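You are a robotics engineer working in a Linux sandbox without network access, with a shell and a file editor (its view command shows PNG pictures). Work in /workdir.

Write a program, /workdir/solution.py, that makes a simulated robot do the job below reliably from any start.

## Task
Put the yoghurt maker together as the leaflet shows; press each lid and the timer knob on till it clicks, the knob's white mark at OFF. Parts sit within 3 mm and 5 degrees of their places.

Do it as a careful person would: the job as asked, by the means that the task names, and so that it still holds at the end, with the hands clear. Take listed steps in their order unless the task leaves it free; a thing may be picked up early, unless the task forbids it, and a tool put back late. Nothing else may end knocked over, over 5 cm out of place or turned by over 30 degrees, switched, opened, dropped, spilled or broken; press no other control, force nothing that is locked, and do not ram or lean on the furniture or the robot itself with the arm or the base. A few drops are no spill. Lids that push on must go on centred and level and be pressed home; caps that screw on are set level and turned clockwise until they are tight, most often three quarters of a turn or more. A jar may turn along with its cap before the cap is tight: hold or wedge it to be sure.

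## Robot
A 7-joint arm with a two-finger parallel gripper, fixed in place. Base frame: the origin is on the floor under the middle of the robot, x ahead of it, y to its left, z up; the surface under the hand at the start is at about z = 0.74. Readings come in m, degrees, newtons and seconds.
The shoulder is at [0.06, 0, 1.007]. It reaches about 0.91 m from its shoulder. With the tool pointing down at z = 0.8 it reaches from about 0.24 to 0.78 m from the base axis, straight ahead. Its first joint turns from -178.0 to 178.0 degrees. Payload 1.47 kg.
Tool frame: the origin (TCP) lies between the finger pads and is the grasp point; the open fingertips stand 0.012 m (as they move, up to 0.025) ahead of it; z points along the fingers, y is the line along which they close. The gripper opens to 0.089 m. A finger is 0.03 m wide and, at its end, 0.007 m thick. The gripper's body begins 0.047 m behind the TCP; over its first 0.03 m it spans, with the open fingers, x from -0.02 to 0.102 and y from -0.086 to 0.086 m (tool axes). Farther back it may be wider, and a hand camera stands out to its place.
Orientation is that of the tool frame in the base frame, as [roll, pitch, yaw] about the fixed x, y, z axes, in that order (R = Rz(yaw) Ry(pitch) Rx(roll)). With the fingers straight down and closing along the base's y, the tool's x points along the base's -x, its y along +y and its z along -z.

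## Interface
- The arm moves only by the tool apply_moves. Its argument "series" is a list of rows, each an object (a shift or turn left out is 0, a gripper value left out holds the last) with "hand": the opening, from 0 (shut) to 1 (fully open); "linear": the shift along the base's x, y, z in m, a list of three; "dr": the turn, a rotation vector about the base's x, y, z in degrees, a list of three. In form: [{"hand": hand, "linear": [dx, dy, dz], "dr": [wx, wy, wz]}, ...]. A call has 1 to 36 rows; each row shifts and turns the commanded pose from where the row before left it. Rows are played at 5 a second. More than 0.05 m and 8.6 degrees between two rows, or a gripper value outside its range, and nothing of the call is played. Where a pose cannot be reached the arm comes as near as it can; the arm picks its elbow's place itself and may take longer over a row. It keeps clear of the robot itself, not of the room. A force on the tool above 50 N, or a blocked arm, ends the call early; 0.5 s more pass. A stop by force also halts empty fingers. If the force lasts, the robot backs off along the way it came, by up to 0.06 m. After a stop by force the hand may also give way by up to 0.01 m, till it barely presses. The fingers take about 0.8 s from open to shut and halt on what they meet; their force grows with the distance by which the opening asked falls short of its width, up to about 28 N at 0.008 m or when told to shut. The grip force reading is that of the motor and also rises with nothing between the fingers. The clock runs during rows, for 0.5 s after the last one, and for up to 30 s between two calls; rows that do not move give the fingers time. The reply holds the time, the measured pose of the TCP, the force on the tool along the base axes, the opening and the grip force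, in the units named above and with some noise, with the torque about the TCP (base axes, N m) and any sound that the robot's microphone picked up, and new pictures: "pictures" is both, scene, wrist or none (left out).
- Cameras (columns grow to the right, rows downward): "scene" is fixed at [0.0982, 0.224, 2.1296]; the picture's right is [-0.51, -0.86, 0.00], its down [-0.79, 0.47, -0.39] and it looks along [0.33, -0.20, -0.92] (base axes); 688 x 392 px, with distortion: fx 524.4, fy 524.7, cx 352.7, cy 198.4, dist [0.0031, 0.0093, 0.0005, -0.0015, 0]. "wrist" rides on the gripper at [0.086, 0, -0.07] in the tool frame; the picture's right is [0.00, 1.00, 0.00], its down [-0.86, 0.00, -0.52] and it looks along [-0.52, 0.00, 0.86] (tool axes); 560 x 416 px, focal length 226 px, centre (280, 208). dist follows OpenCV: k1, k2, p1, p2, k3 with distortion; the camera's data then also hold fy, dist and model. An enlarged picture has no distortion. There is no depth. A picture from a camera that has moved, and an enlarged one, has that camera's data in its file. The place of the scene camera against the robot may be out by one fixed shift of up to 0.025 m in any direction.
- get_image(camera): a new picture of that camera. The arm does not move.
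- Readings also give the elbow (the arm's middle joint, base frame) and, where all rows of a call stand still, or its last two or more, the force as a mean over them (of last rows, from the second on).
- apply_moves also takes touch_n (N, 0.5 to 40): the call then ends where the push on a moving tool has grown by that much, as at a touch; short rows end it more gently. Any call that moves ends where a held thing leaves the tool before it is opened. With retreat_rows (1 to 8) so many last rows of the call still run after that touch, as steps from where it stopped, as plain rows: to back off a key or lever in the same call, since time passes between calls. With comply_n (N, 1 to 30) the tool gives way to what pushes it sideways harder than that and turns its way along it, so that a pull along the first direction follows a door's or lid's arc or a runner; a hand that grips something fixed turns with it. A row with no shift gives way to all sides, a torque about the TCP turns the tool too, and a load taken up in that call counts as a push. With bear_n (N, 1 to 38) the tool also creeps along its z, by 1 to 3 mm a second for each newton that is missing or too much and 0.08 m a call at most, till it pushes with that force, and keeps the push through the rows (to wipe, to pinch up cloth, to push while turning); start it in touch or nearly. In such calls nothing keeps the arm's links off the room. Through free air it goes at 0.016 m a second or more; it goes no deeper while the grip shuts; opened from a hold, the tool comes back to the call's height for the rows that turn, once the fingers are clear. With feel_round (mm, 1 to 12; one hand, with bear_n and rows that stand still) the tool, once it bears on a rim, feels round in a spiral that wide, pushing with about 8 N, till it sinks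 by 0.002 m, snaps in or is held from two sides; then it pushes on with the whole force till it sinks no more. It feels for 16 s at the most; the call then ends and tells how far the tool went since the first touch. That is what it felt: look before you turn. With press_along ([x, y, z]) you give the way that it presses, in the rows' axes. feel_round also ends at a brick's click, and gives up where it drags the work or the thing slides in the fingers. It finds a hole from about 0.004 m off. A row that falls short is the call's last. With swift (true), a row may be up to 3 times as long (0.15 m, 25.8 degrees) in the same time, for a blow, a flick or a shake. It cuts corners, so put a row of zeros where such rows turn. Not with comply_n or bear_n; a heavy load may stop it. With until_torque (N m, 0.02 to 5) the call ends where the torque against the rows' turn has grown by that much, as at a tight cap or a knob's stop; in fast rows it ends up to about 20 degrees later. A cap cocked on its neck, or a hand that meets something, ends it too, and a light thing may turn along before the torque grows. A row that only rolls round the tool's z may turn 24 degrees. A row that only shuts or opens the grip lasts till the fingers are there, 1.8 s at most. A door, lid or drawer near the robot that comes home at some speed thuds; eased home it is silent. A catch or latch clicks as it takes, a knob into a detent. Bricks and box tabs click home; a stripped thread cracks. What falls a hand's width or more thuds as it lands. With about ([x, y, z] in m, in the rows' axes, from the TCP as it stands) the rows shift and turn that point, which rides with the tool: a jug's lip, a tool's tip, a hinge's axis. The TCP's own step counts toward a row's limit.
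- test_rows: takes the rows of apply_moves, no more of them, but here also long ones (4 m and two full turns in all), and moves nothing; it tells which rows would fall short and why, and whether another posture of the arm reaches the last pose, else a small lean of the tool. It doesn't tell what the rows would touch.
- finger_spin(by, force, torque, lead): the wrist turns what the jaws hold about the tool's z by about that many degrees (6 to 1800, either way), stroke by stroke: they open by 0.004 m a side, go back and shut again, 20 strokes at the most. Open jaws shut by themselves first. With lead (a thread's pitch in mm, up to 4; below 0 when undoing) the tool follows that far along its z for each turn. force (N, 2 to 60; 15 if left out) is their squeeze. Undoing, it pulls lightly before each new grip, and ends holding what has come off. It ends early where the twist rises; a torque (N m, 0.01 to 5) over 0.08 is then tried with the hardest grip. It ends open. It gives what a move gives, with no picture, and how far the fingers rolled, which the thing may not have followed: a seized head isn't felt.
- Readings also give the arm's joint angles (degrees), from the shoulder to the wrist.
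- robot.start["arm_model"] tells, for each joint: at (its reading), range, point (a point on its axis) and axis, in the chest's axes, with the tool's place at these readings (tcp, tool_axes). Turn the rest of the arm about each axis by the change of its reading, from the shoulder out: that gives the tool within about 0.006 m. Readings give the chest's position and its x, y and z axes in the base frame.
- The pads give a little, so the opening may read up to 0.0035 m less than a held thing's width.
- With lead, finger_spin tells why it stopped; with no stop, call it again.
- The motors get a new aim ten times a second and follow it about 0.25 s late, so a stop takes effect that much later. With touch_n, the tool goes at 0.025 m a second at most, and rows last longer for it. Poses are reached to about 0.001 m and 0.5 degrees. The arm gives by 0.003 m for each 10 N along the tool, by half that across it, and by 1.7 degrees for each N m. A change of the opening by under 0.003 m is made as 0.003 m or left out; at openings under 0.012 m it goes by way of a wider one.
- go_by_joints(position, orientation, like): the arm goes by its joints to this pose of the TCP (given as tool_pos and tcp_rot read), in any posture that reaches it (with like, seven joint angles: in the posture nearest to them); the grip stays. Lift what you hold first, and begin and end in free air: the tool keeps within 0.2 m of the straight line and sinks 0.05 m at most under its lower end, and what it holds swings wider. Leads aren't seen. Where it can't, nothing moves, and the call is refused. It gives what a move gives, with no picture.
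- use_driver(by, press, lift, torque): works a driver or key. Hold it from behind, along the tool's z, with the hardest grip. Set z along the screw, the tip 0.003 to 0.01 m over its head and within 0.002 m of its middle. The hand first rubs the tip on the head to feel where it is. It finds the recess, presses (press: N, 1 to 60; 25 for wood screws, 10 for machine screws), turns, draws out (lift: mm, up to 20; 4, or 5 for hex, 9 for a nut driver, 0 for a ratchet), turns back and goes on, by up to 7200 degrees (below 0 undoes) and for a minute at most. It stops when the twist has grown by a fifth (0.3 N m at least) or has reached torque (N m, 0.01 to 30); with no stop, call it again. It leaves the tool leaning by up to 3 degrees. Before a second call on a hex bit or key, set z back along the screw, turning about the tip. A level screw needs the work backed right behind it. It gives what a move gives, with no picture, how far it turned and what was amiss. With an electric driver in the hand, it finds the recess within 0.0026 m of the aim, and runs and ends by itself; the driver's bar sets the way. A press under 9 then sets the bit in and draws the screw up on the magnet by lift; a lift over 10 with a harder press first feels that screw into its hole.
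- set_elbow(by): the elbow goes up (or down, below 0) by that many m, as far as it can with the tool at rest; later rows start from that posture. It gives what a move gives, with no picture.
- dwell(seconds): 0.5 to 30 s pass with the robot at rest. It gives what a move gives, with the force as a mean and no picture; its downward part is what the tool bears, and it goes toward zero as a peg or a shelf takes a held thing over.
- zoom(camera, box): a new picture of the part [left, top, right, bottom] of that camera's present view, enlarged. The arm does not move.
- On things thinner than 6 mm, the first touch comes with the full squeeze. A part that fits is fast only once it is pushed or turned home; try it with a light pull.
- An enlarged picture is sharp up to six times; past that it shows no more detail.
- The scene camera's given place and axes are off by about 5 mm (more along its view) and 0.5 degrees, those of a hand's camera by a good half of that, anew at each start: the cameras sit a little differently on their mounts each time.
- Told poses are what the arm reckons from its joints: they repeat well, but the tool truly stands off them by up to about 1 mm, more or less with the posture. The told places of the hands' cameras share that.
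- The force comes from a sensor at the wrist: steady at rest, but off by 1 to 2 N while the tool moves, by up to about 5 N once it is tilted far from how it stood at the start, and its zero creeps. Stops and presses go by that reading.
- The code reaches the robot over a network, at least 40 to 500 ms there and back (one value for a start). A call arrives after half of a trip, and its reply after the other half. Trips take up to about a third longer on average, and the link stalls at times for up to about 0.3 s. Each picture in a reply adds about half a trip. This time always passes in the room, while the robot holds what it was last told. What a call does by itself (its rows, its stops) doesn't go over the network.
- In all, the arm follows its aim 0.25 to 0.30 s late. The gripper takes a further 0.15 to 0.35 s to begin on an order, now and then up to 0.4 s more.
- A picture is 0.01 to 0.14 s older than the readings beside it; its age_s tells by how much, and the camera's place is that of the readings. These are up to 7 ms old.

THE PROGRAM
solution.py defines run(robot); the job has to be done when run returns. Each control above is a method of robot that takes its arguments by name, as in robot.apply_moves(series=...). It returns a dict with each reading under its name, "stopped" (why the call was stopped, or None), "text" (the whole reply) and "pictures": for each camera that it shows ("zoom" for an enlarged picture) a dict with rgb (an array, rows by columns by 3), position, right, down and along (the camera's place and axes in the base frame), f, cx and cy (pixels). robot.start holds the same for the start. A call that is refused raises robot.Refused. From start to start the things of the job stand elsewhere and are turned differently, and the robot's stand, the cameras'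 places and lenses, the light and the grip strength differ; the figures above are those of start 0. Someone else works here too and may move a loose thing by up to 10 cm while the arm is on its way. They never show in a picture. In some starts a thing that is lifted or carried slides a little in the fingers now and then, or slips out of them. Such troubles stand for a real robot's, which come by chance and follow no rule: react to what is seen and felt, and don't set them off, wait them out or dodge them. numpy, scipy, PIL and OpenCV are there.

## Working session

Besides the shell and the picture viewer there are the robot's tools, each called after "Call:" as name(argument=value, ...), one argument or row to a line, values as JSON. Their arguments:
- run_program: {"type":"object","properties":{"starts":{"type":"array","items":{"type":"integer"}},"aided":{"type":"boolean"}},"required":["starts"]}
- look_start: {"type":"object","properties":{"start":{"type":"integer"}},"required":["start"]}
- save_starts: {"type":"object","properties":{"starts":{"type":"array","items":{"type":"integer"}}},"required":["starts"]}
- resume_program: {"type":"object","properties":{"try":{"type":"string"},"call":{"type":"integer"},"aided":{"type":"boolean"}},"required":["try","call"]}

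Start 0 reads:
t: 0.0
tool_pos: [0.4731, -0.1624, 1.0896]
tcp_rot: [179.9, -0.1, 180.0]
wrist_force: [0.0, 0.0, 0.0]
moment: [0.0, 0.0, 0.0]
finger_gap: 0.0887
grip_force: 0.1
joint angles: [-57.6, -8.0, 33.2, 104.0, 4.5, 82.8, 154.8]
elbow: [0.0859, 0.0128, 1.303]
chest position: [-0.0001, 0.0001, 1.0072]
chest axes: [[1.0, -0.0002, 0.0], [0.0002, 1.0, 0.0], [0.0, 0.0, 1.0]]
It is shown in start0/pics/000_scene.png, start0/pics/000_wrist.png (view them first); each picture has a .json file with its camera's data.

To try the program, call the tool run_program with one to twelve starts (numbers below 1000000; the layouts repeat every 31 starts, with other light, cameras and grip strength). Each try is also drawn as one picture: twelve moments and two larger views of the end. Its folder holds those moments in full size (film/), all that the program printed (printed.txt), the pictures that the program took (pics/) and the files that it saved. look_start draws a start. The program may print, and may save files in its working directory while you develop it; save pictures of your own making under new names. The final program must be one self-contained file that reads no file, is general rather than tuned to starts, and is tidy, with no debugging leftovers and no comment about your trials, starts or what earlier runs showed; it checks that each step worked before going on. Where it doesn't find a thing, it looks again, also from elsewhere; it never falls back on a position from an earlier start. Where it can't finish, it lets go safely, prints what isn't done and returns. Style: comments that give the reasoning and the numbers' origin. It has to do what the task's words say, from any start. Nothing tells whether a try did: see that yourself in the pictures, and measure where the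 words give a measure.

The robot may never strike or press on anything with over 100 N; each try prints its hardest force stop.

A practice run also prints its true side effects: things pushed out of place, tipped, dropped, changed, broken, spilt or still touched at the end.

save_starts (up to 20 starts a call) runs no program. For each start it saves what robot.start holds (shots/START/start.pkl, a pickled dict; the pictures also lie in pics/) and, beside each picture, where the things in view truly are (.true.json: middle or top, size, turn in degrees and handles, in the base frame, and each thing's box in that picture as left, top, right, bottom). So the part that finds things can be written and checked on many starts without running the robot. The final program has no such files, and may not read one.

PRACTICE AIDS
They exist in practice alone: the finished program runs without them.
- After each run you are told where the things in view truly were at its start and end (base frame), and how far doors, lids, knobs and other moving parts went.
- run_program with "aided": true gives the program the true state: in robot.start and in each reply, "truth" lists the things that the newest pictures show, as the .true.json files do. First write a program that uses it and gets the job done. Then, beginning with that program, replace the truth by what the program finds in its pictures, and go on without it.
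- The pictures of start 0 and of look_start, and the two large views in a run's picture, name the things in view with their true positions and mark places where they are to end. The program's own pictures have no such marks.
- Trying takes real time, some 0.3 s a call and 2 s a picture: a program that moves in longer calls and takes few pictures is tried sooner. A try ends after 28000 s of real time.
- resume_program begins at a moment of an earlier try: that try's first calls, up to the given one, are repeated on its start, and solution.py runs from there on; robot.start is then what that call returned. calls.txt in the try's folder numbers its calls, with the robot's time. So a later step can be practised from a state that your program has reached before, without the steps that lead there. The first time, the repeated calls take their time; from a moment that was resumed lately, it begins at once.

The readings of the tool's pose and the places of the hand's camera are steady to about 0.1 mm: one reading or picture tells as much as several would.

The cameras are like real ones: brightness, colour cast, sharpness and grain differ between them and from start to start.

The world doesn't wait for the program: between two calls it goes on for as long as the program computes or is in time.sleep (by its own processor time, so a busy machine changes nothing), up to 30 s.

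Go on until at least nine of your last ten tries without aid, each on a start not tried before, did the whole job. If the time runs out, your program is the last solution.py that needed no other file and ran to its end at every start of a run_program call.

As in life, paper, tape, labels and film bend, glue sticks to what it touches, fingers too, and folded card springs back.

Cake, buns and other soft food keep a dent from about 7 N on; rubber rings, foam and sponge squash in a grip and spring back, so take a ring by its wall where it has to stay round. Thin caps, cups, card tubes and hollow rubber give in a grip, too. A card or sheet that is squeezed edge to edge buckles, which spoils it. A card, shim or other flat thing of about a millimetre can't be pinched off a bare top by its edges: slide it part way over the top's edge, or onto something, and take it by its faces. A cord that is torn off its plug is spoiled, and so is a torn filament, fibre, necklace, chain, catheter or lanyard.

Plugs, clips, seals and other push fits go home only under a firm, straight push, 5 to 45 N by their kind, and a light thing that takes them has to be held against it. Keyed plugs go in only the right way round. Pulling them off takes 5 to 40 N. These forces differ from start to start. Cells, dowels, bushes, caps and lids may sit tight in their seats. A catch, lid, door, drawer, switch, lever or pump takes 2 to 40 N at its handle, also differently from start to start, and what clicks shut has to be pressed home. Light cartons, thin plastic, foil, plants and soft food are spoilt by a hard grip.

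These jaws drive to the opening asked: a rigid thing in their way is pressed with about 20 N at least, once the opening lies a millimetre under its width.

```bash
cd /workdir; ls -laR . | head -50; cat start0/pics/*.json; nproc; free -g; python3 -c "import numpy, scipy, cv2, PIL; print(numpy.__version__, scipy.__version__, cv2.__version__, PIL.__version__)"; python3 --version
```

```text
.:
total 16
drwxr-xr-x  4 agent agent 4096 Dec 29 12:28 .
drwxr-xr-x 22 root  root  4096 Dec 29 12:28 ..
drwxr-xr-x  2 agent agent 4096 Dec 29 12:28 pics
drwxr-xr-x  3 agent agent 4096 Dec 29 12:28 start0

./pics:
total 8
drwxr-xr-x 2 agent agent 4096 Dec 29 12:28 .
drwxr-xr-x 4 agent agent 4096 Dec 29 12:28 ..

./start0:
total 12
drwxr-xr-x 3 agent agent 4096 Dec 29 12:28 .
drwxr-xr-x 4 agent agent 4096 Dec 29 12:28 ..
drwxr-xr-x 2 agent agent 4096 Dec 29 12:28 pics

./start0/pics:
total 724
drwxr-xr-x 2 agent agent   4096 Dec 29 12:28 .
drwxr-xr-x 3 agent agent   4096 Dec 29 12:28 ..
-rw-r--r-- 1 agent agent    276 Jan  1  1970 000_scene.json
-rw-r--r-- 1 agent agent 414691 Jan  1  1970 000_scene.png
-rw-r--r-- 1 agent agent    195 Jan  1  1970 000_wrist.json
-rw-r--r-- 1 agent agent 306700 Jan  1  1970 000_wrist.png
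{"position": [0.0982, 0.224, 2.1296], "right": [-0.5131, -0.8583, 0.0], "down": [-0.7917, 0.4733, -0.3861], "along": [0.3314, -0.1981, -0.9224], "f": 524.4, "cx": 352.7, "cy": 198.4, "fy": 524.7, "dist": [0.0031, 0.0093, 0.0005, -0.0015, 0], "model": "radial", "age_s": 0.091}{"position": [0.3871, -0.162, 1.1594], "right": [-0.001, 1.0, 0.0024], "down": [0.8568, -0.0005, 0.5158], "along": [0.5158, 0.0025, -0.8568], "f": 225.8, "cx": 280.0, "cy": 208.0, "age_s": 0.102}2
               total        used        free      shared  buff/cache   available
Mem:               3           0           3           0           0           3
Swap:              0           0           0
2.3.5 1.16.1 4.12.0 12.3.0
Python 3.13.15
```

View /workdir/start0/pics/000_scene.png

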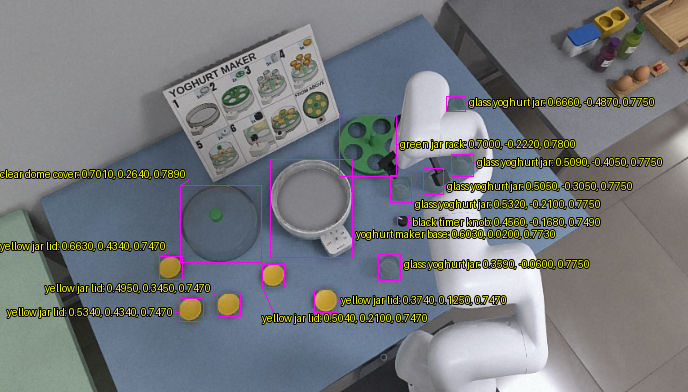

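View /workdir/start0/pics/000_wrist.png

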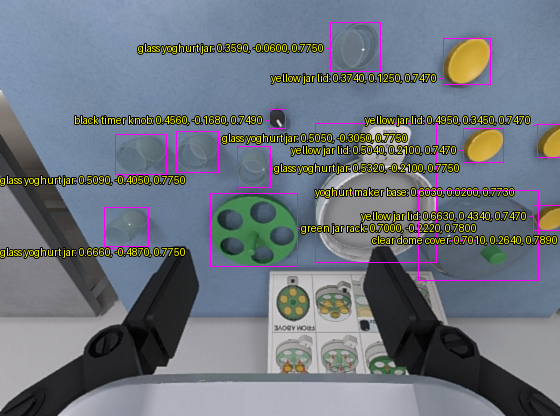

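Call:
save_starts(
  starts=[0,1,2,3,4,5,6,7,8,9,10,11,12,13,14,15],
)

```text
shots/0: start.pkl, pics/000_scene.true.json, pics/000_wrist.true.json
shots/1: start.pkl, pics/000_scene.true.json, pics/000_wrist.true.json
shots/2: start.pkl, pics/000_scene.true.json, pics/000_wrist.true.json
shots/3: start.pkl, pics/000_scene.true.json, pics/000_wrist.true.json
shots/4: start.pkl, pics/000_scene.true.json, pics/000_wrist.true.json
shots/5: start.pkl, pics/000_scene.true.json, pics/000_wrist.true.json
shots/6: start.pkl, pics/000_scene.true.json, pics/000_wrist.true.json
shots/7: start.pkl, pics/000_scene.true.json, pics/000_wrist.true.json
shots/8: start.pkl, pics/000_scene.true.json, pics/000_wrist.true.json
shots/9: start.pkl, pics/000_scene.true.json, pics/000_wrist.true.json
shots/10: start.pkl, pics/000_scene.true.json, pics/000_wrist.true.json
shots/11: start.pkl, pics/000_scene.true.json, pics/000_wrist.true.json
shots/12: start.pkl, pics/000_scene.true.json, pics/000_wrist.true.json
shots/13: start.pkl, pics/000_scene.true.json, pics/000_wrist.true.json
shots/14: start.pkl, pics/000_scene.true.json, pics/000_wrist.true.json
shots/15: start.pkl, pics/000_scene.true.json, pics/000_wrist.true.json
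```

```bash
cd /workdir; ls -R shots/0; cat shots/0/pics/000_scene.true.json; echo; python3 -c "
import pickle
d=pickle.load(open('shots/0/start.pkl','rb'))
for k,v in d.items():
    if k=='pictures':
        for c,p in v.items(): print(c,{a:(b.shape if a=='rgb' else b) for a,b in p.items()})
    else: print(k,':',v)
"
```

```text
shots/0:
pics
start.pkl

shots/0/pics:
000_scene.json
000_scene.png
000_scene.true.json
000_wrist.json
000_wrist.png
000_wrist.true.json
{"time_s": 0.0, "things": [{"name": "yoghurt maker base", "centre": [0.603, 0.02, 0.773], "size": [0.219, 0.277, 0.066], "yaw": -90.0, "tilt": 0, "foot_top_z": [0.74, 0.806], "box": [270, 159, 352, 257]}, {"name": "green jar rack", "centre": [0.7, -0.222, 0.78], "size": [0.194, 0.194, 0.08], "yaw": 177.0, "tilt": 0, "foot_top_z": [0.74, 0.82], "box": [339, 115, 396, 176]}, {"name": "glass yoghurt jar", "centre": [0.359, -0.06, 0.775], "size": [0.054, 0.054, 0.07], "yaw": 26.0, "tilt": 0, "foot_top_z": [0.74, 0.81], "box": [378, 254, 400, 280]}, {"name": "glass yoghurt jar", "centre": [0.532, -0.21, 0.775], "size": [0.054, 0.054, 0.07], "yaw": -66.0, "tilt": 0, "foot_top_z": [0.74, 0.81], "box": [390, 175, 411, 202]}, {"name": "glass yoghurt jar", "centre": [0.505, -0.305, 0.775], "size": [0.054, 0.054, 0.07], "yaw": 130.0, "tilt": 0, "foot_top_z": [0.74, 0.81], "box": [423, 168, 443, 194]}, {"name": "glass yoghurt jar", "centre": [0.509, -0.405, 0.775], "size": [0.054, 0.054, 0.07], "yaw": 99.0, "tilt": 0, "foot_top_z": [0.74, 0.81], "box": [451, 154, 473, 176]}, {"name": "glass yoghurt jar", "centre": [0.666, -0.487, 0.775], "size": [0.054, 0.054, 0.07], "yaw": 176.0, "tilt": 0, "foot_top_z": [0.74, 0.81], "box": [446, 96, 465, 111]}, {"name": "clear dome cover", "centre": [0.701, 0.264, 0.789], "size": [0.207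, 0.207, 0.098], "yaw": -89.0, "tilt": 0, "foot_top_z": [0.74, 0.838], "box": [180, 185, 261, 262]}, {"name": "yellow jar lid", "centre": [0.374, 0.125, 0.747], "size": [0.059, 0.059, 0.014], "yaw": 45.0, "tilt": 0, "foot_top_z": [0.74, 0.754], "box": [314, 289, 337, 312]}, {"name": "yellow jar lid", "centre": [0.504, 0.21, 0.747], "size": [0.059, 0.059, 0.014], "yaw": 30.0, "tilt": 0, "foot_top_z": [0.74, 0.754], "box": [262, 264, 284, 287]}, {"name": "yellow jar lid", "centre": [0.495, 0.345, 0.747], "size": [0.059, 0.059, 0.014], "yaw": 16.0, "tilt": 0, "foot_top_z": [0.74, 0.754], "box": [217, 293, 240, 316]}, {"name": "yellow jar lid", "centre": [0.534, 0.434, 0.747], "size": [0.059, 0.059, 0.014], "yaw": -77.0, "tilt": 0, "foot_top_z": [0.74, 0.754], "box": [179, 298, 203, 321]}, {"name": "yellow jar lid", "centre": [0.663, 0.434, 0.747], "size": [0.059, 0.059, 0.014], "yaw": 20.0, "tilt": 0, "foot_top_z": [0.74, 0.754], "box": [159, 256, 182, 279]}, {"name": "black timer knob", "centre": [0.456, -0.168, 0.749], "size": [0.029, 0.028, 0.019], "yaw": -146.0, "tilt": 0, "foot_top_z": [0.74, 0.759], "box": [397, 215, 408, 227]}]}
stopped : None
text : t: 0.0
tool_pos: [0.4731, -0.1624, 1.0896]
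tcp_rot: [179.9, -0.1, 180.0]
wrist_force: [0.0, 0.0, 0.0]
moment: [0.0, 0.0, 0.0]
finger_gap: 0.0887
grip_force: 0.1
joint angles: [-57.6, -8.0, 33.2, 104.0, 4.5, 82.8, 154.8]
elbow: [0.0859, 0.0128, 1.303]
chest position: [-0.0001, 0.0001, 1.0072]
chest axes: [[1.0, -0.0002, 0.0], [0.0002, 1.0, 0.0], [0.0, 0.0, 1.0]]
t : 0.0
tool_pos : [0.4731, -0.1624, 1.0896]
tcp_rot : [179.9, -0.1, 180.0]
wrist_force : [0.0, 0.0, 0.0]
moment : [0.0, 0.0, 0.0]
finger_gap : 0.0887
grip_force : 0.1
joint angles : [-57.6, -8.0, 33.2, 104.0, 4.5, 82.8, 154.8]
elbow : [0.0859, 0.0128, 1.303]
chest position : [-0.0001, 0.0001, 1.0072]
chest axes : [[1.0, -0.0002, 0.0], [0.0002, 1.0, 0.0], [0.0, 0.0, 1.0]]
scene {'position': array([0.0982, 0.224 , 2.1296]), 'right': array([-0.5131, -0.8583,  0.    ]), 'down': array([-0.7917,  0.4733, -0.3861]), 'along': array([ 0.3314, -0.1981, -0.9224]), 'f': 524.4, 'cx': 352.7, 'cy': 198.4, 'fy': 524.7, 'dist': array([ 0.0031,  0.0093,  0.0005, -0.0015,  0.    ]), 'model': 'radial', 'age_s': 0.091, 'rgb': (392, 688, 3)}
wrist {'position': array([ 0.3871, -0.162 ,  1.1594]), 'right': array([-0.001 ,  1.    ,  0.0024]), 'down': array([ 8.568e-01, -5.000e-04,  5.158e-01]), 'along': array([ 0.5158,  0.0025, -0.8568]), 'f': 225.8, 'cx': 280.0, 'cy': 208.0, 'age_s': 0.102, 'rgb': (416, 560, 3)}
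arm_model : {'at': [-57.58, -7.97, 33.2, 103.96, 4.49, 82.84, 154.8], 'range': [[-175.0, 175.0], [-116.0, 118.0], [-175.0, 175.0], [-3.0, 181.0], [-175.0, 175.0], [-95.0, 178.0], [-175.0, 175.0]], 'point': [[0.06, 0.0, 0.0], [0.06, 0.0, 0.0], [0.0382, 0.0343, 0.2902], [0.0858, 0.013, 0.2963], [0.4046, -0.1304, 0.3296], [0.4046, -0.1304, 0.3296], [0.4733, -0.1626, 0.2325]], 'axis': [[0.0, 0.0, 1.0], [0.8442, 0.5361, 0.0], [-0.0743, 0.117, 0.9903], [0.4156, 0.9064, -0.0759], [0.8976, -0.4222, -0.1264], [0.4258, 0.9048, 0.0018], [-0.0009, 0.0024, -1.0]], 'slides': [False, False, False, False, False, False, False], 'tcp': [0.4732, -0.1622, 0.0827], 'tool_axes': [[-1.0, 0.0, 0.0009], [0.0, 1.0, 0.0024], [-0.0009, 0.0024, -1.0]]}
```

```bash
cd /workdir; mkdir -p v; python3 -c "
import pickle,json,numpy as np,cv2
ims=[]
for s in range(16):
    d=pickle.load(open(f'shots/{s}/start.pkl','rb'))
    t=json.load(open(f'shots/{s}/pics/000_scene.true.json'))['things']
    t2=json.load(open(f'shots/{s}/pics/000_wrist.true.json'))['things']
    seen={}
    for a in t+t2: seen[(a['name'],tuple(a['centre']))]=a
    print(s,d['tool_pos'],d['tcp_rot'],d['chest position'],d['pictures']['scene']['position'],d['pictures']['scene']['rgb'].shape,d['pictures']['wrist']['rgb'].shape,d['pictures']['wrist']['f'])
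    names={}
    for (n,c),a in seen.items(): names.setdefault(n,[]).append(a)
    for n,l in names.items(): print('   ',n,len(l),l[0]['size'],l[0]['foot_top_z'],[(a['centre'][0],a['centre'][1]) for a in l], [a['yaw'] for a in l] if len(l)==1 else '')
    ims.append(cv2.resize(d['pictures']['scene']['rgb'],(688,392)))
for k in range(2):
    m=np.vstack([np.hstack(ims[k*8+i*2:k*8+i*2+2]) for i in range(4)])
    cv2.imwrite(f'v/m{k}.png',m[:,:,::-1])
"
```

```text
0 [0.4731, -0.1624, 1.0896] [179.9, -0.1, 180.0] [-0.0001, 0.0001, 1.0072] [0.0982 0.224  2.1296] (392, 688, 3) (416, 560, 3) 225.8
    yoghurt maker base 1 [0.219, 0.277, 0.066] [0.74, 0.806] [(0.603, 0.02)] [-90.0]
    green jar rack 1 [0.194, 0.194, 0.08] [0.74, 0.82] [(0.7, -0.222)] [177.0]
    glass yoghurt jar 5 [0.054, 0.054, 0.07] [0.74, 0.81] [(0.359, -0.06), (0.532, -0.21), (0.505, -0.305), (0.509, -0.405), (0.666, -0.487)] 
    clear dome cover 1 [0.207, 0.207, 0.098] [0.74, 0.838] [(0.701, 0.264)] [-89.0]
    yellow jar lid 5 [0.059, 0.059, 0.014] [0.74, 0.754] [(0.374, 0.125), (0.504, 0.21), (0.495, 0.345), (0.534, 0.434), (0.663, 0.434)] 
    black timer knob 1 [0.029, 0.028, 0.019] [0.74, 0.759] [(0.456, -0.168)] [-146.0]
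1 [0.3618, 0.1499, 1.0961] [-179.8, 0.0, -179.9] [0.0001, 0.0001, 1.007] [ 0.3221 -0.2785  1.9235] (392, 688, 3) (416, 560, 3) 225.8
    yoghurt maker base 1 [0.219, 0.277, 0.066] [0.74, 0.806] [(0.632, -0.058)] [-77.0]
    green jar rack 1 [0.194, 0.194, 0.08] [0.74, 0.82] [(0.804, -0.412)] [161.0]
    glass yoghurt jar 5 [0.054, 0.054, 0.07] [0.74, 0.81] [(0.409, -0.022), (0.572, -0.275), (0.366, -0.405), (0.536, -0.521), (0.463, -0.3)] 
    clear dome cover 1 [0.207, 0.207, 0.098] [0.74, 0.838] [(0.635, 0.224)] [-92.0]
    yellow jar lid 5 [0.059, 0.059, 0.014] [0.74, 0.754] [(0.381, 0.07), (0.4, 0.179), (0.409, 0.32), (0.581, 0.386), (0.693, 0.383)] 
    black timer knob 1 [0.029, 0.028, 0.019] [0.74, 0.759] [(0.426, -0.156)] [167.0]
2 [0.3618, 0.1061, 1.0903] [180.0, 0.0, 180.0] [0.0002, -0.0001, 1.007] [ 0.0679 -0.0742  2.2483] (392, 688, 3) (416, 560, 3) 225.8
    yoghurt maker base 1 [0.219, 0.277, 0.066] [0.74, 0.806] [(0.601, 0.03)] [-92.0]
    green jar rack 1 [0.194, 0.194, 0.08] [0.74, 0.82] [(0.691, -0.236)] [-75.0]
    glass yoghurt jar 5 [0.054, 0.054, 0.07] [0.74, 0.81] [(0.465, -0.179), (0.351, -0.304), (0.361, -0.399), (0.52, -0.335), (0.688, -0.484)] 
    clear dome cover 1 [0.207, 0.207, 0.098] [0.74, 0.838] [(0.678, 0.321)] [0.0]
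    yellow jar lid 5 [0.059, 0.059, 0.014] [0.74, 0.754] [(0.355, 0.09), (0.417, 0.224), (0.366, 0.367), (0.505, 0.367), (0.758, 0.495)] 
    black timer knob 1 [0.029, 0.028, 0.019] [0.74, 0.759] [(0.407, -0.028)] [-157.0]
3 [0.3894, 0.0377, 1.0983] [-180.0, 0.0, 180.0] [0.0, 0.0001, 1.0069] [0.3372 0.1247 1.908 ] (392, 688, 3) (416, 560, 3) 225.8
    yoghurt maker base 1 [0.219, 0.277, 0.066] [0.74, 0.806] [(0.603, 0.02)] [-90.0]
    green jar rack 1 [0.194, 0.194, 0.08] [0.74, 0.82] [(0.675, -0.231)] [-72.0]
    glass yoghurt jar 5 [0.054, 0.054, 0.07] [0.74, 0.81] [(0.325, -0.252), (0.5, -0.23), (0.373, -0.391), (0.478, -0.385), (0.762, -0.419)] 
    clear dome cover 1 [0.207, 0.207, 0.098] [0.74, 0.838] [(0.697, 0.264)] [-81.0]
    yellow jar lid 5 [0.059, 0.059, 0.014] [0.74, 0.754] [(0.363, 0.088), (0.417, 0.204), (0.342, 0.338), (0.469, 0.385), (0.725, 0.457)] 
    black timer knob 1 [0.029, 0.028, 0.019] [0.74, 0.759] [(0.395, -0.012)] [160.0]
4 [0.4454, 0.0805, 1.0473] [-179.9, 0.0, 180.0] [0.0002, -0.0001, 1.0069] [ 0.1698 -0.1411  2.2983] (392, 688, 3) (416, 560, 3) 225.8
    yoghurt maker base 1 [0.219, 0.277, 0.066] [0.74, 0.806] [(0.603, 0.07)] [-90.0]
    green jar rack 1 [0.194, 0.194, 0.08] [0.74, 0.82] [(0.673, -0.204)] [-84.0]
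    glass yoghurt jar 5 [0.054, 0.054, 0.07] [0.74, 0.81] [(0.403, 0.188), (0.577, -0.41), (0.439, -0.322), (0.762, -0.45), (0.387, -0.102)] 
    clear dome cover 1 [0.207, 0.207, 0.098] [0.74, 0.838] [(0.705, 0.311)] [-94.0]
    yellow jar lid 5 [0.059, 0.059, 0.014] [0.74, 0.754] [(0.366, 0.285), (0.458, 0.31), (0.42, 0.427), (0.563, 0.483), (0.55, 0.604)] 
    black timer knob 1 [0.029, 0.028, 0.019] [0.74, 0.759] [(0.402, 0.069)] [-53.0]
5 [0.4323, -0.3141, 1.0139] [180.0, 0.0, 179.9] [0.0001, -0.0, 1.007] [0.3156 0.3244 1.8201] (392, 688, 3) (416, 560, 3) 225.8
    yoghurt maker base 1 [0.219, 0.277, 0.066] [0.74, 0.806] [(0.603, 0.02)] [-90.0]
    green jar rack 1 [0.194, 0.194, 0.08] [0.74, 0.82] [(0.693, -0.233)] [-77.0]
    glass yoghurt jar 5 [0.054, 0.054, 0.07] [0.74, 0.81] [(0.345, 0.007), (0.524, -0.312), (0.428, -0.215), (0.407, -0.302), (0.65, -0.44)] 
    clear dome cover 1 [0.207, 0.207, 0.098] [0.74, 0.838] [(0.703, 0.273)] [-92.0]
    yellow jar lid 5 [0.059, 0.059, 0.014] [0.74, 0.754] [(0.413, 0.213), (0.52, 0.242), (0.526, 0.327), (0.422, 0.447), (0.698, 0.492)] 
    black timer knob 1 [0.029, 0.028, 0.019] [0.74, 0.759] [(0.428, 0.071)] [96.0]
6 [0.331, 0.3461, 1.0664] [-179.9, 0.0, 180.0] [0.0001, 0.0001, 1.007] [ 0.2465 -0.1455  1.9031] (392, 688, 3) (416, 560, 3) 225.8
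    yoghurt maker base 1 [0.219, 0.277, 0.066] [0.74, 0.806] [(0.599, 0.033)] [-89.0]
    green jar rack 1 [0.194, 0.194, 0.08] [0.74, 0.82] [(0.682, -0.249)] [-83.0]
    glass yoghurt jar 5 [0.054, 0.054, 0.07] [0.74, 0.81] [(0.5, -0.173), (0.371, -0.188), (0.486, -0.281), (0.456, -0.399), (0.76, -0.452)] 
    clear dome cover 1 [0.207, 0.207, 0.098] [0.74, 0.838] [(0.703, 0.28)] [-86.0]
    yellow jar lid 5 [0.059, 0.059, 0.014] [0.74, 0.754] [(0.381, 0.168), (0.487, 0.191), (0.288, 0.255), (0.452, 0.385), (0.68, 0.449)] 
    black timer knob 1 [0.029, 0.028, 0.019] [0.74, 0.759] [(0.383, 0.013)] [22.0]
7 [0.355, 0.1643, 1.036] [179.9, -0.1, 179.8] [0.0001, -0.0001, 1.0069] [0.3674 0.2119 1.8593] (392, 688, 3) (416, 560, 3) 225.8
    yoghurt maker base 1 [0.219, 0.277, 0.066] [0.74, 0.806] [(0.603, 0.02)] [-90.0]
    green jar rack 1 [0.194, 0.194, 0.08] [0.74, 0.82] [(0.666, -0.242)] [-87.0]
    glass yoghurt jar 5 [0.054, 0.054, 0.07] [0.74, 0.81] [(0.344, -0.063), (0.303, -0.206), (0.479, -0.25), (0.389, -0.402), (0.527, -0.432)] 
    clear dome cover 1 [0.207, 0.207, 0.098] [0.74, 0.838] [(0.705, 0.263)] [-92.0]
    yellow jar lid 5 [0.059, 0.059, 0.014] [0.74, 0.754] [(0.42, 0.223), (0.52, 0.227), (0.461, 0.357), (0.466, 0.495), (0.677, 0.437)] 
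    black timer knob 1 [0.029, 0.028, 0.019] [0.74, 0.759] [(0.483, -0.18)] [173.0]
8 [0.4351, -0.1573, 1.0531] [179.9, 0.0, 179.9] [-0.0001, -0.0002, 1.0069] [0.1545 0.0793 2.2702] (392, 688, 3) (416, 560, 3) 225.8
    yoghurt maker base 1 [0.219, 0.277, 0.066] [0.74, 0.806] [(0.603, -0.08)] [-90.0]
    green jar rack 1 [0.194, 0.194, 0.08] [0.74, 0.82] [(0.606, -0.333)] [-85.0]
    glass yoghurt jar 5 [0.054, 0.054, 0.07] [0.74, 0.81] [(0.393, -0.11), (0.378, -0.219), (0.376, -0.314), (0.447, -0.466), (0.688, -0.562)] 
    clear dome cover 1 [0.207, 0.207, 0.098] [0.74, 0.838] [(0.678, 0.196)] [-88.0]
    yellow jar lid 5 [0.059, 0.059, 0.014] [0.74, 0.754] [(0.465, 0.095), (0.492, 0.206), (0.392, 0.262), (0.575, 0.381), (0.817, 0.405)] 
    black timer knob 1 [0.029, 0.028, 0.019] [0.74, 0.759] [(0.397, 0.05)] [-73.0]
9 [0.3872, 0.222, 1.0772] [180.0, 0.0, 180.0] [0.0003, -0.0, 1.007] [ 0.309  -0.2596  1.8544] (392, 688, 3) (416, 560, 3) 225.8
    yoghurt maker base 1 [0.219, 0.277, 0.066] [0.74, 0.806] [(0.656, 0.028)] [-87.0]
    green jar rack 1 [0.194, 0.194, 0.08] [0.74, 0.82] [(0.664, -0.229)] [-84.0]
    glass yoghurt jar 5 [0.054, 0.054, 0.07] [0.74, 0.81] [(0.395, -0.31), (0.364, -0.111), (0.504, -0.355), (0.557, -0.485), (0.86, -0.312)] 
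    clear dome cover 1 [0.207, 0.207, 0.098] [0.74, 0.838] [(0.69, 0.264)] [-90.0]
    yellow jar lid 5 [0.059, 0.059, 0.014] [0.74, 0.754] [(0.456, 0.126), (0.519, 0.258), (0.438, 0.387), (0.563, 0.426), (0.685, 0.446)] 
    black timer knob 1 [0.029, 0.028, 0.019] [0.74, 0.759] [(0.437, -0.044)] [-80.0]
10 [0.3916, 0.0103, 1.0847] [-180.0, 0.0, -180.0] [0.0002, 0.0001, 1.0071] [0.0173 0.1486 2.2547] (392, 688, 3) (416, 560, 3) 225.8
    yoghurt maker base 1 [0.219, 0.277, 0.066] [0.74, 0.806] [(0.603, 0.07)] [-90.0]
    green jar rack 1 [0.194, 0.194, 0.08] [0.74, 0.82] [(0.688, -0.19)] [-77.0]
    glass yoghurt jar 5 [0.054, 0.054, 0.07] [0.74, 0.81] [(0.456, -0.107), (0.352, -0.088), (0.494, -0.205), (0.448, -0.392), (0.78, -0.373)] 
    clear dome cover 1 [0.207, 0.207, 0.098] [0.74, 0.838] [(0.678, 0.319)] [-88.0]
    yellow jar lid 5 [0.059, 0.059, 0.014] [0.74, 0.754] [(0.411, 0.245), (0.276, 0.256), (0.419, 0.45), (0.524, 0.488), (0.635, 0.502)] 
    black timer knob 1 [0.029, 0.028, 0.019] [0.74, 0.759] [(0.412, 0.026)] [126.0]
11 [0.5028, -0.0321, 1.0915] [-179.9, 0.0, -180.0] [0.0, 0.0001, 1.0069] [ 0.3319 -0.0117  1.8337] (392, 688, 3) (416, 560, 3) 225.8
    yoghurt maker base 1 [0.219, 0.277, 0.066] [0.74, 0.806] [(0.603, 0.02)] [-90.0]
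    green jar rack 1 [0.194, 0.194, 0.08] [0.74, 0.82] [(0.67, -0.227)] [-74.0]
    glass yoghurt jar 5 [0.054, 0.054, 0.07] [0.74, 0.81] [(0.379, -0.079), (0.495, -0.218), (0.341, -0.208), (0.45, -0.393), (0.567, -0.427)] 
    clear dome cover 1 [0.207, 0.207, 0.098] [0.74, 0.838] [(0.69, 0.264)] [-90.0]
    yellow jar lid 5 [0.059, 0.059, 0.014] [0.74, 0.754] [(0.521, 0.181), (0.54, 0.272), (0.393, 0.235), (0.507, 0.39), (0.662, 0.428)] 
    black timer knob 1 [0.029, 0.028, 0.019] [0.74, 0.759] [(0.42, 0.058)] [105.0]
12 [0.3754, -0.1131, 1.0733] [-179.9, 0.0, -179.9] [-0.0001, -0.0001, 1.0071] [ 0.1174 -0.0369  1.8701] (392, 688, 3) (416, 560, 3) 225.8
    yoghurt maker base 1 [0.219, 0.277, 0.066] [0.74, 0.806] [(0.614, 0.023)] [-91.0]
    green jar rack 1 [0.194, 0.194, 0.08] [0.74, 0.82] [(0.672, -0.228)] [-81.0]
    glass yoghurt jar 5 [0.054, 0.054, 0.07] [0.74, 0.81] [(0.307, -0.141), (0.416, -0.216), (0.505, -0.17), (0.567, -0.39), (0.782, -0.397)] 
    clear dome cover 1 [0.207, 0.207, 0.098] [0.74, 0.838] [(0.674, 0.3)] [-101.0]
    yellow jar lid 5 [0.059, 0.059, 0.014] [0.74, 0.754] [(0.413, 0.155), (0.488, 0.293), (0.317, 0.332), (0.457, 0.505), (0.717, 0.526)] 
    black timer knob 1 [0.029, 0.028, 0.019] [0.74, 0.759] [(0.437, -0.012)] [179.0]
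13 [0.3862, -0.2902, 0.9948] [179.9, -0.1, 180.0] [0.0002, 0.0, 1.0069] [0.3    0.1359 1.8343] (392, 688, 3) (416, 560, 3) 225.8
    yoghurt maker base 1 [0.219, 0.277, 0.066] [0.74, 0.806] [(0.672, -0.042)] [-91.0]
    green jar rack 1 [0.194, 0.194, 0.08] [0.74, 0.82] [(0.758, -0.32)] [-4.0]
    glass yoghurt jar 5 [0.054, 0.054, 0.07] [0.74, 0.81] [(0.474, -0.092), (0.564, -0.429), (0.711, -0.499), (0.379, -0.252), (0.584, -0.343)] 
    clear dome cover 1 [0.207, 0.207, 0.098] [0.74, 0.838] [(0.724, 0.222)] [-89.0]
    yellow jar lid 5 [0.059, 0.059, 0.014] [0.74, 0.754] [(0.478, 0.144), (0.559, 0.234), (0.331, 0.203), (0.47, 0.377), (0.691, 0.444)] 
    black timer knob 1 [0.029, 0.028, 0.019] [0.74, 0.759] [(0.56, -0.19)] [-131.0]
14 [0.4869, -0.2197, 0.9955] [180.0, 0.0, -180.0] [-0.0001, -0.0, 1.0072] [0.3547 0.0964 1.9127] (392, 688, 3) (416, 560, 3) 225.8
    yoghurt maker base 1 [0.219, 0.277, 0.066] [0.74, 0.806] [(0.642, 0.022)] [-89.0]
    green jar rack 1 [0.194, 0.194, 0.08] [0.74, 0.82] [(0.69, -0.22)] [-75.0]
    glass yoghurt jar 5 [0.054, 0.054, 0.07] [0.74, 0.81] [(0.515, -0.232), (0.415, -0.328), (0.509, -0.148), (0.605, -0.431), (0.767, -0.446)] 
    clear dome cover 1 [0.207, 0.207, 0.098] [0.74, 0.838] [(0.684, 0.255)] [-90.0]
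    yellow jar lid 5 [0.059, 0.059, 0.014] [0.74, 0.754] [(0.423, 0.078), (0.457, 0.216), (0.367, 0.316), (0.561, 0.421), (0.761, 0.429)] 
    black timer knob 1 [0.029, 0.028, 0.019] [0.74, 0.759] [(0.363, -0.081)] [98.0]
15 [0.2428, 0.2687, 1.0535] [-180.0, 0.0, 180.0] [0.0001, -0.0001, 1.007] [ 0.0703 -0.394   1.5819] (392, 688, 3) (416, 560, 3) 225.8
    yoghurt maker base 1 [0.219, 0.277, 0.066] [0.74, 0.806] [(0.603, 0.12)] [-90.0]
    green jar rack 1 [0.194, 0.194, 0.08] [0.74, 0.82] [(0.69, -0.12)] [-75.0]
    glass yoghurt jar 5 [0.054, 0.054, 0.07] [0.74, 0.81] [(0.289, -0.178), (0.476, -0.049), (0.504, -0.162), (0.39, -0.279), (0.652, -0.333)] 
    clear dome cover 1 [0.207, 0.207, 0.098] [0.74, 0.838] [(0.696, 0.363)] [-93.0]
    yellow jar lid 5 [0.059, 0.059, 0.014] [0.74, 0.754] [(0.367, 0.366), (0.529, 0.295), (0.492, 0.442), (0.507, 0.54), (0.635, 0.551)] 
    black timer knob 1 [0.029, 0.028, 0.019] [0.74, 0.759] [(0.346, 0.111)] [73.0]
```

View /workdir/v/m0.png

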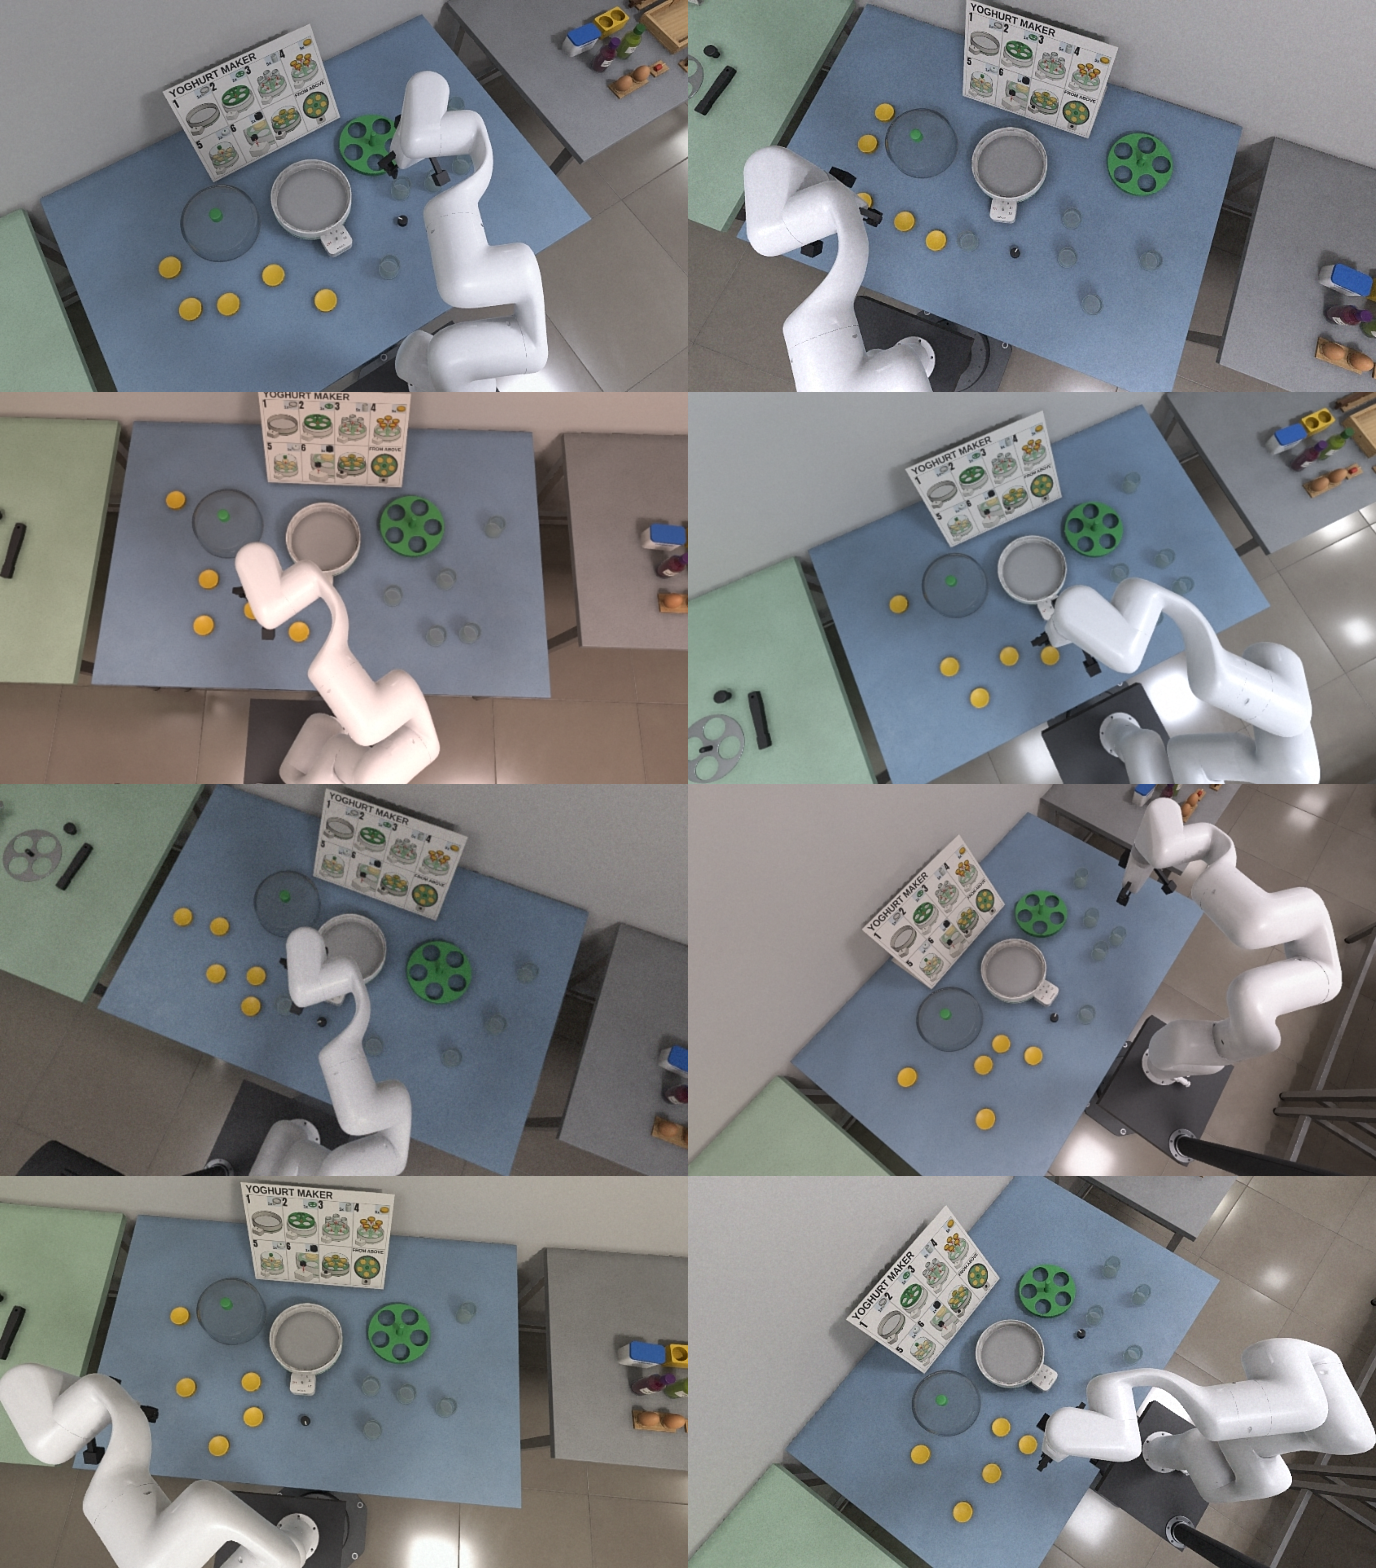

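View /workdir/v/m1.png

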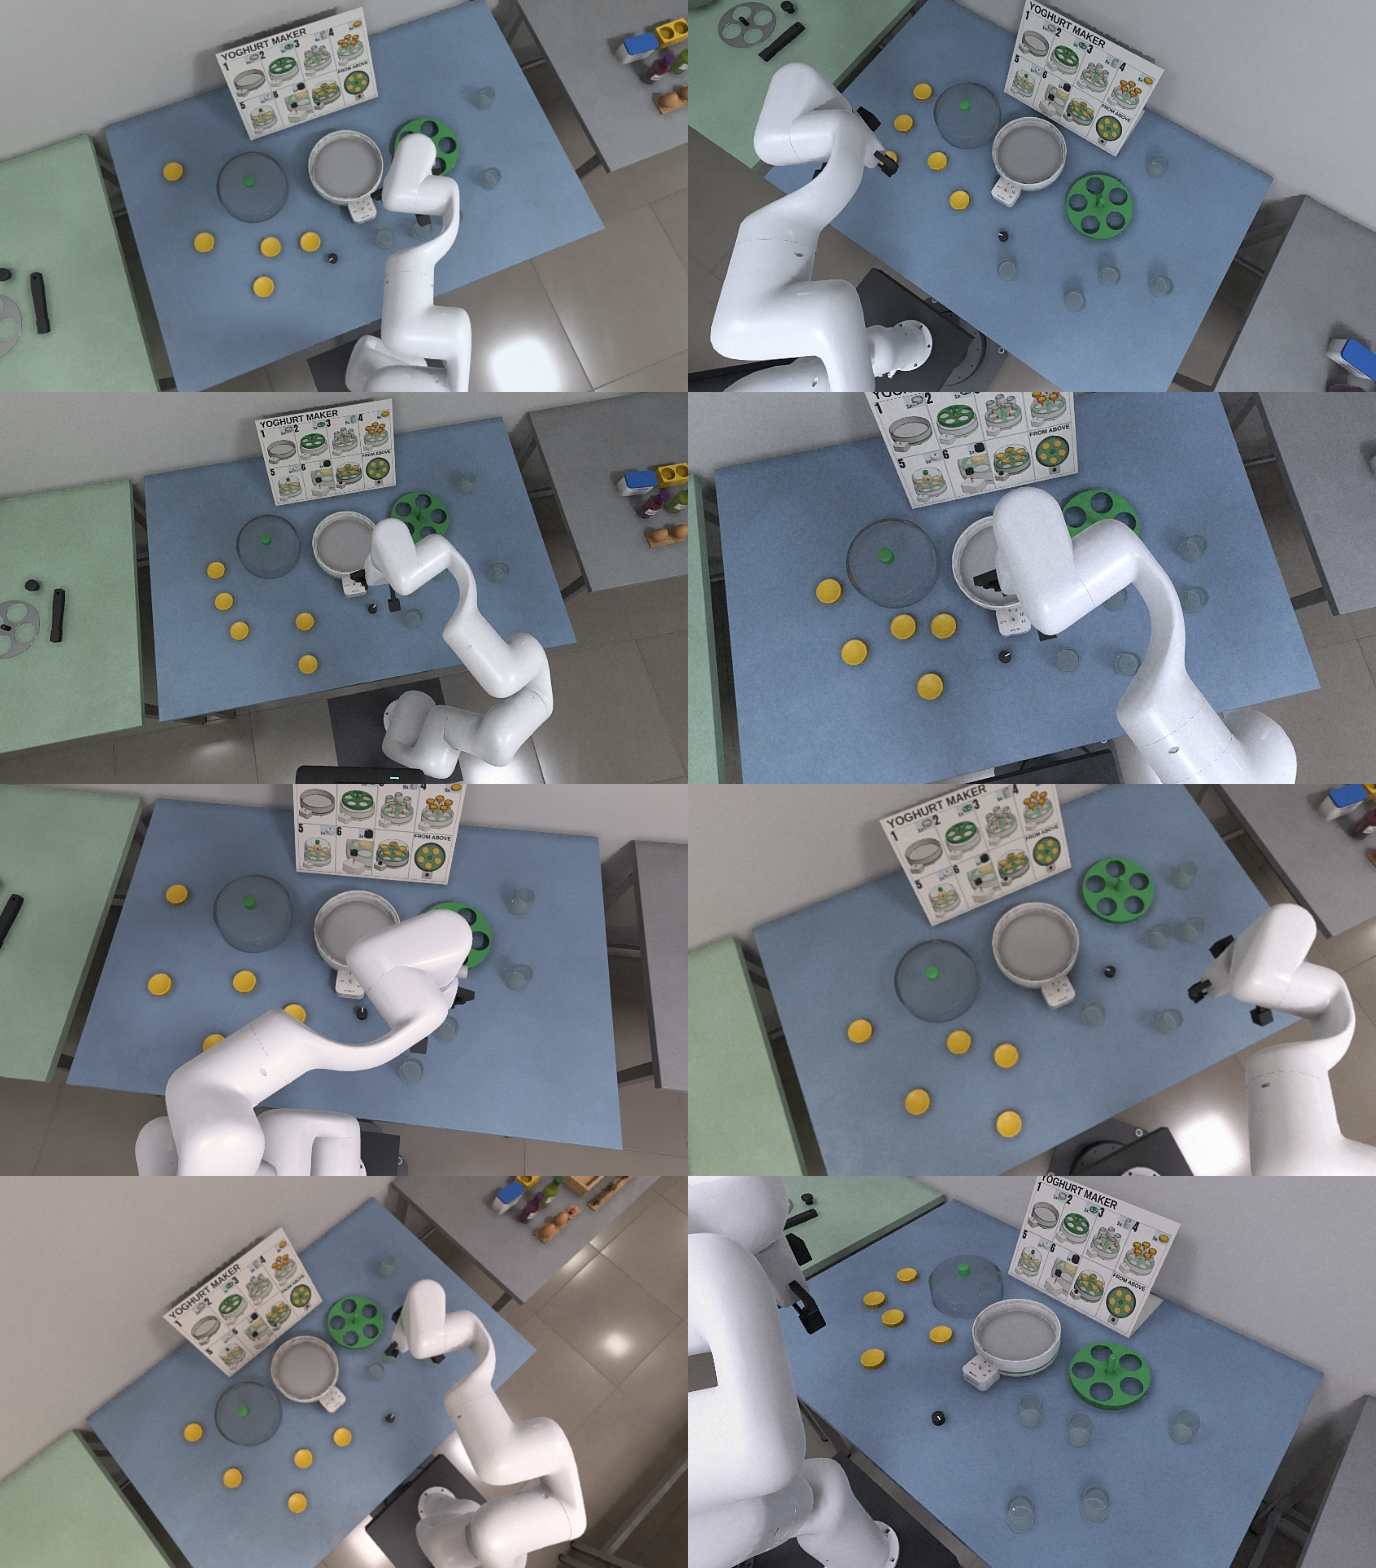

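```bash
cd /workdir; mkdir -p dev; cat > dev/common.py <<'EOF'
import numpy as np, cv2, pickle, time
from scipy.spatial.transform import Rotation as Rot
def R_of(rpy): return Rot.from_euler('xyz', rpy, degrees=True).as_matrix()
def down(yaw=0.0, pitch=0.0):
    # yaw 0: camera on the robot's side
    return Rot.from_euler('z', yaw, degrees=True).as_matrix() @ Rot.from_euler('y', pitch, degrees=True).as_matrix() @ np.diag([-1.,1,-1])
class Arm:
    def __init__(s, robot):
        s.r=robot; s.last=robot.start; s.p=np.array(robot.start['tool_pos']); s.R=R_of(robot.start['tcp_rot']); s.hand=1.0
    def rows(s,p,R,step=0.045,ang=8.0):
        d=np.array(p)-s.p; w=Rot.from_matrix(R@s.R.T).as_rotvec(degrees=True)
        n=int(max(1,np.ceil(np.linalg.norm(d)/step),np.ceil(np.linalg.norm(w)/ang)))
        return [dict(hand=s.hand,linear=list(map(float,d/n)),dr=list(map(float,w/n))) for _ in range(n)]
    def go(s,p,R=None,step=0.045,**k):
        R=s.R if R is None else R
        rows=s.rows(p,R,step)
        while rows:
            s.last=s.r.apply_moves(series=rows[:36],**k); rows=rows[36:]
            if s.last['stopped']: break
        s.p=np.array(p,float); s.R=R
        if s.last['stopped']:
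            print('STOP',s.last['text'])
            s.p=np.array(s.last['tool_pos']); s.R=R_of(s.last['tcp_rot'])
        return s.last
    def grip(s,h,n=1):
        s.hand=h
        s.last=s.r.apply_moves(series=[dict(hand=h)]*n); return s.last
def proj(c,P):
    d=np.asarray(P,float)-c['position']; z=d@c['along']
    return np.stack([c['cx']+c['f']*(d@c['right'])/z, c['cy']+c['f']*(d@c['down'])/z],-1)
def box_around(c,P,r):
    uv=proj(c,P); z=(np.asarray(P)-c['position'])@c['along']; h=c['f']*r/z
    H,W=c['rgb'].shape[:2]
    return [int(max(0,uv[0]-h*W/H)),int(max(0,uv[1]-h)),int(min(W,uv[0]+h*W/H)),int(min(H,uv[1]+h))]
EOF
cat dev/common.py > solution.py; cat >> solution.py <<'EOF'
def run(robot):
    a=Arm(robot)
    T={}
    for t in robot.start['truth']: T.setdefault(t['name'],[]).append(t)
    print(robot.start['truth'])
    def shot(): 
        r=robot.get_image(camera='wrist'); return r['pictures']['wrist']
    def zoom(c,P,r):
        z=robot.zoom(camera='wrist',box=box_around(c,P,r)); print({k:(v.shape if k=='rgb' else v) for k,v in z['pictures']['zoom'].items()})
    r=a.go([0.66,0.0,1.05],down(0,-10)); print(r['text'])
    c=shot()
    robot.zoom(camera='wrist',box=[140,100,420,308])
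    robot.zoom(camera='wrist',box=[140,100,280,204])
    robot.zoom(camera='wrist',box=[280,100,420,204])
    robot.zoom(camera='wrist',box=[140,204,280,308])
    robot.zoom(camera='wrist',box=[280,204,420,308])
    b=np.array(T['yoghurt maker base'][0]['centre'])
    a.go([b[0]-0.02,b[1],0.92],down()); c=shot(); zoom(c,b,0.13); zoom(c,b+[-0.11,0,0.02],0.04)
    k=np.array(T['green jar rack'][0]['centre'])
    a.go([k[0]-0.02,k[1],0.92],down()); c=shot(); zoom(c,k,0.11)
    k=np.array(T['black timer knob'][0]['centre'])
    a.go([k[0],k[1],0.92],down());a.go([k[0],k[1],0.85],down()); c=shot(); zoom(c,k,0.03)
    a.go([k[0],k[1],0.92],down())
    k=np.array(T['clear dome cover'][0]['centre'])
    a.go([k[0]-0.02,k[1],0.92],down()); c=shot(); zoom(c,k,0.12)
    k=np.array(T['yellow jar lid'][0]['centre'])
    a.go([k[0],k[1],0.92],down());a.go([k[0],k[1],0.82],down()); c=shot(); zoom(c,k,0.04)
    a.go([k[0],k[1],0.92],down())
    k=np.array(T['glass yoghurt jar'][0]['centre'])
    a.go([k[0],k[1],0.92],down());a.go([k[0],k[1],0.86],down()); c=shot(); zoom(c,k,0.06)
    a.go([0.3,-0.3,1.05],down())
    r=robot.get_image(camera='scene')
    c=r['pictures']['scene']
    robot.zoom(camera='scene',box=[150,20,370,185])
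EOF
```

```text
(no output)
```

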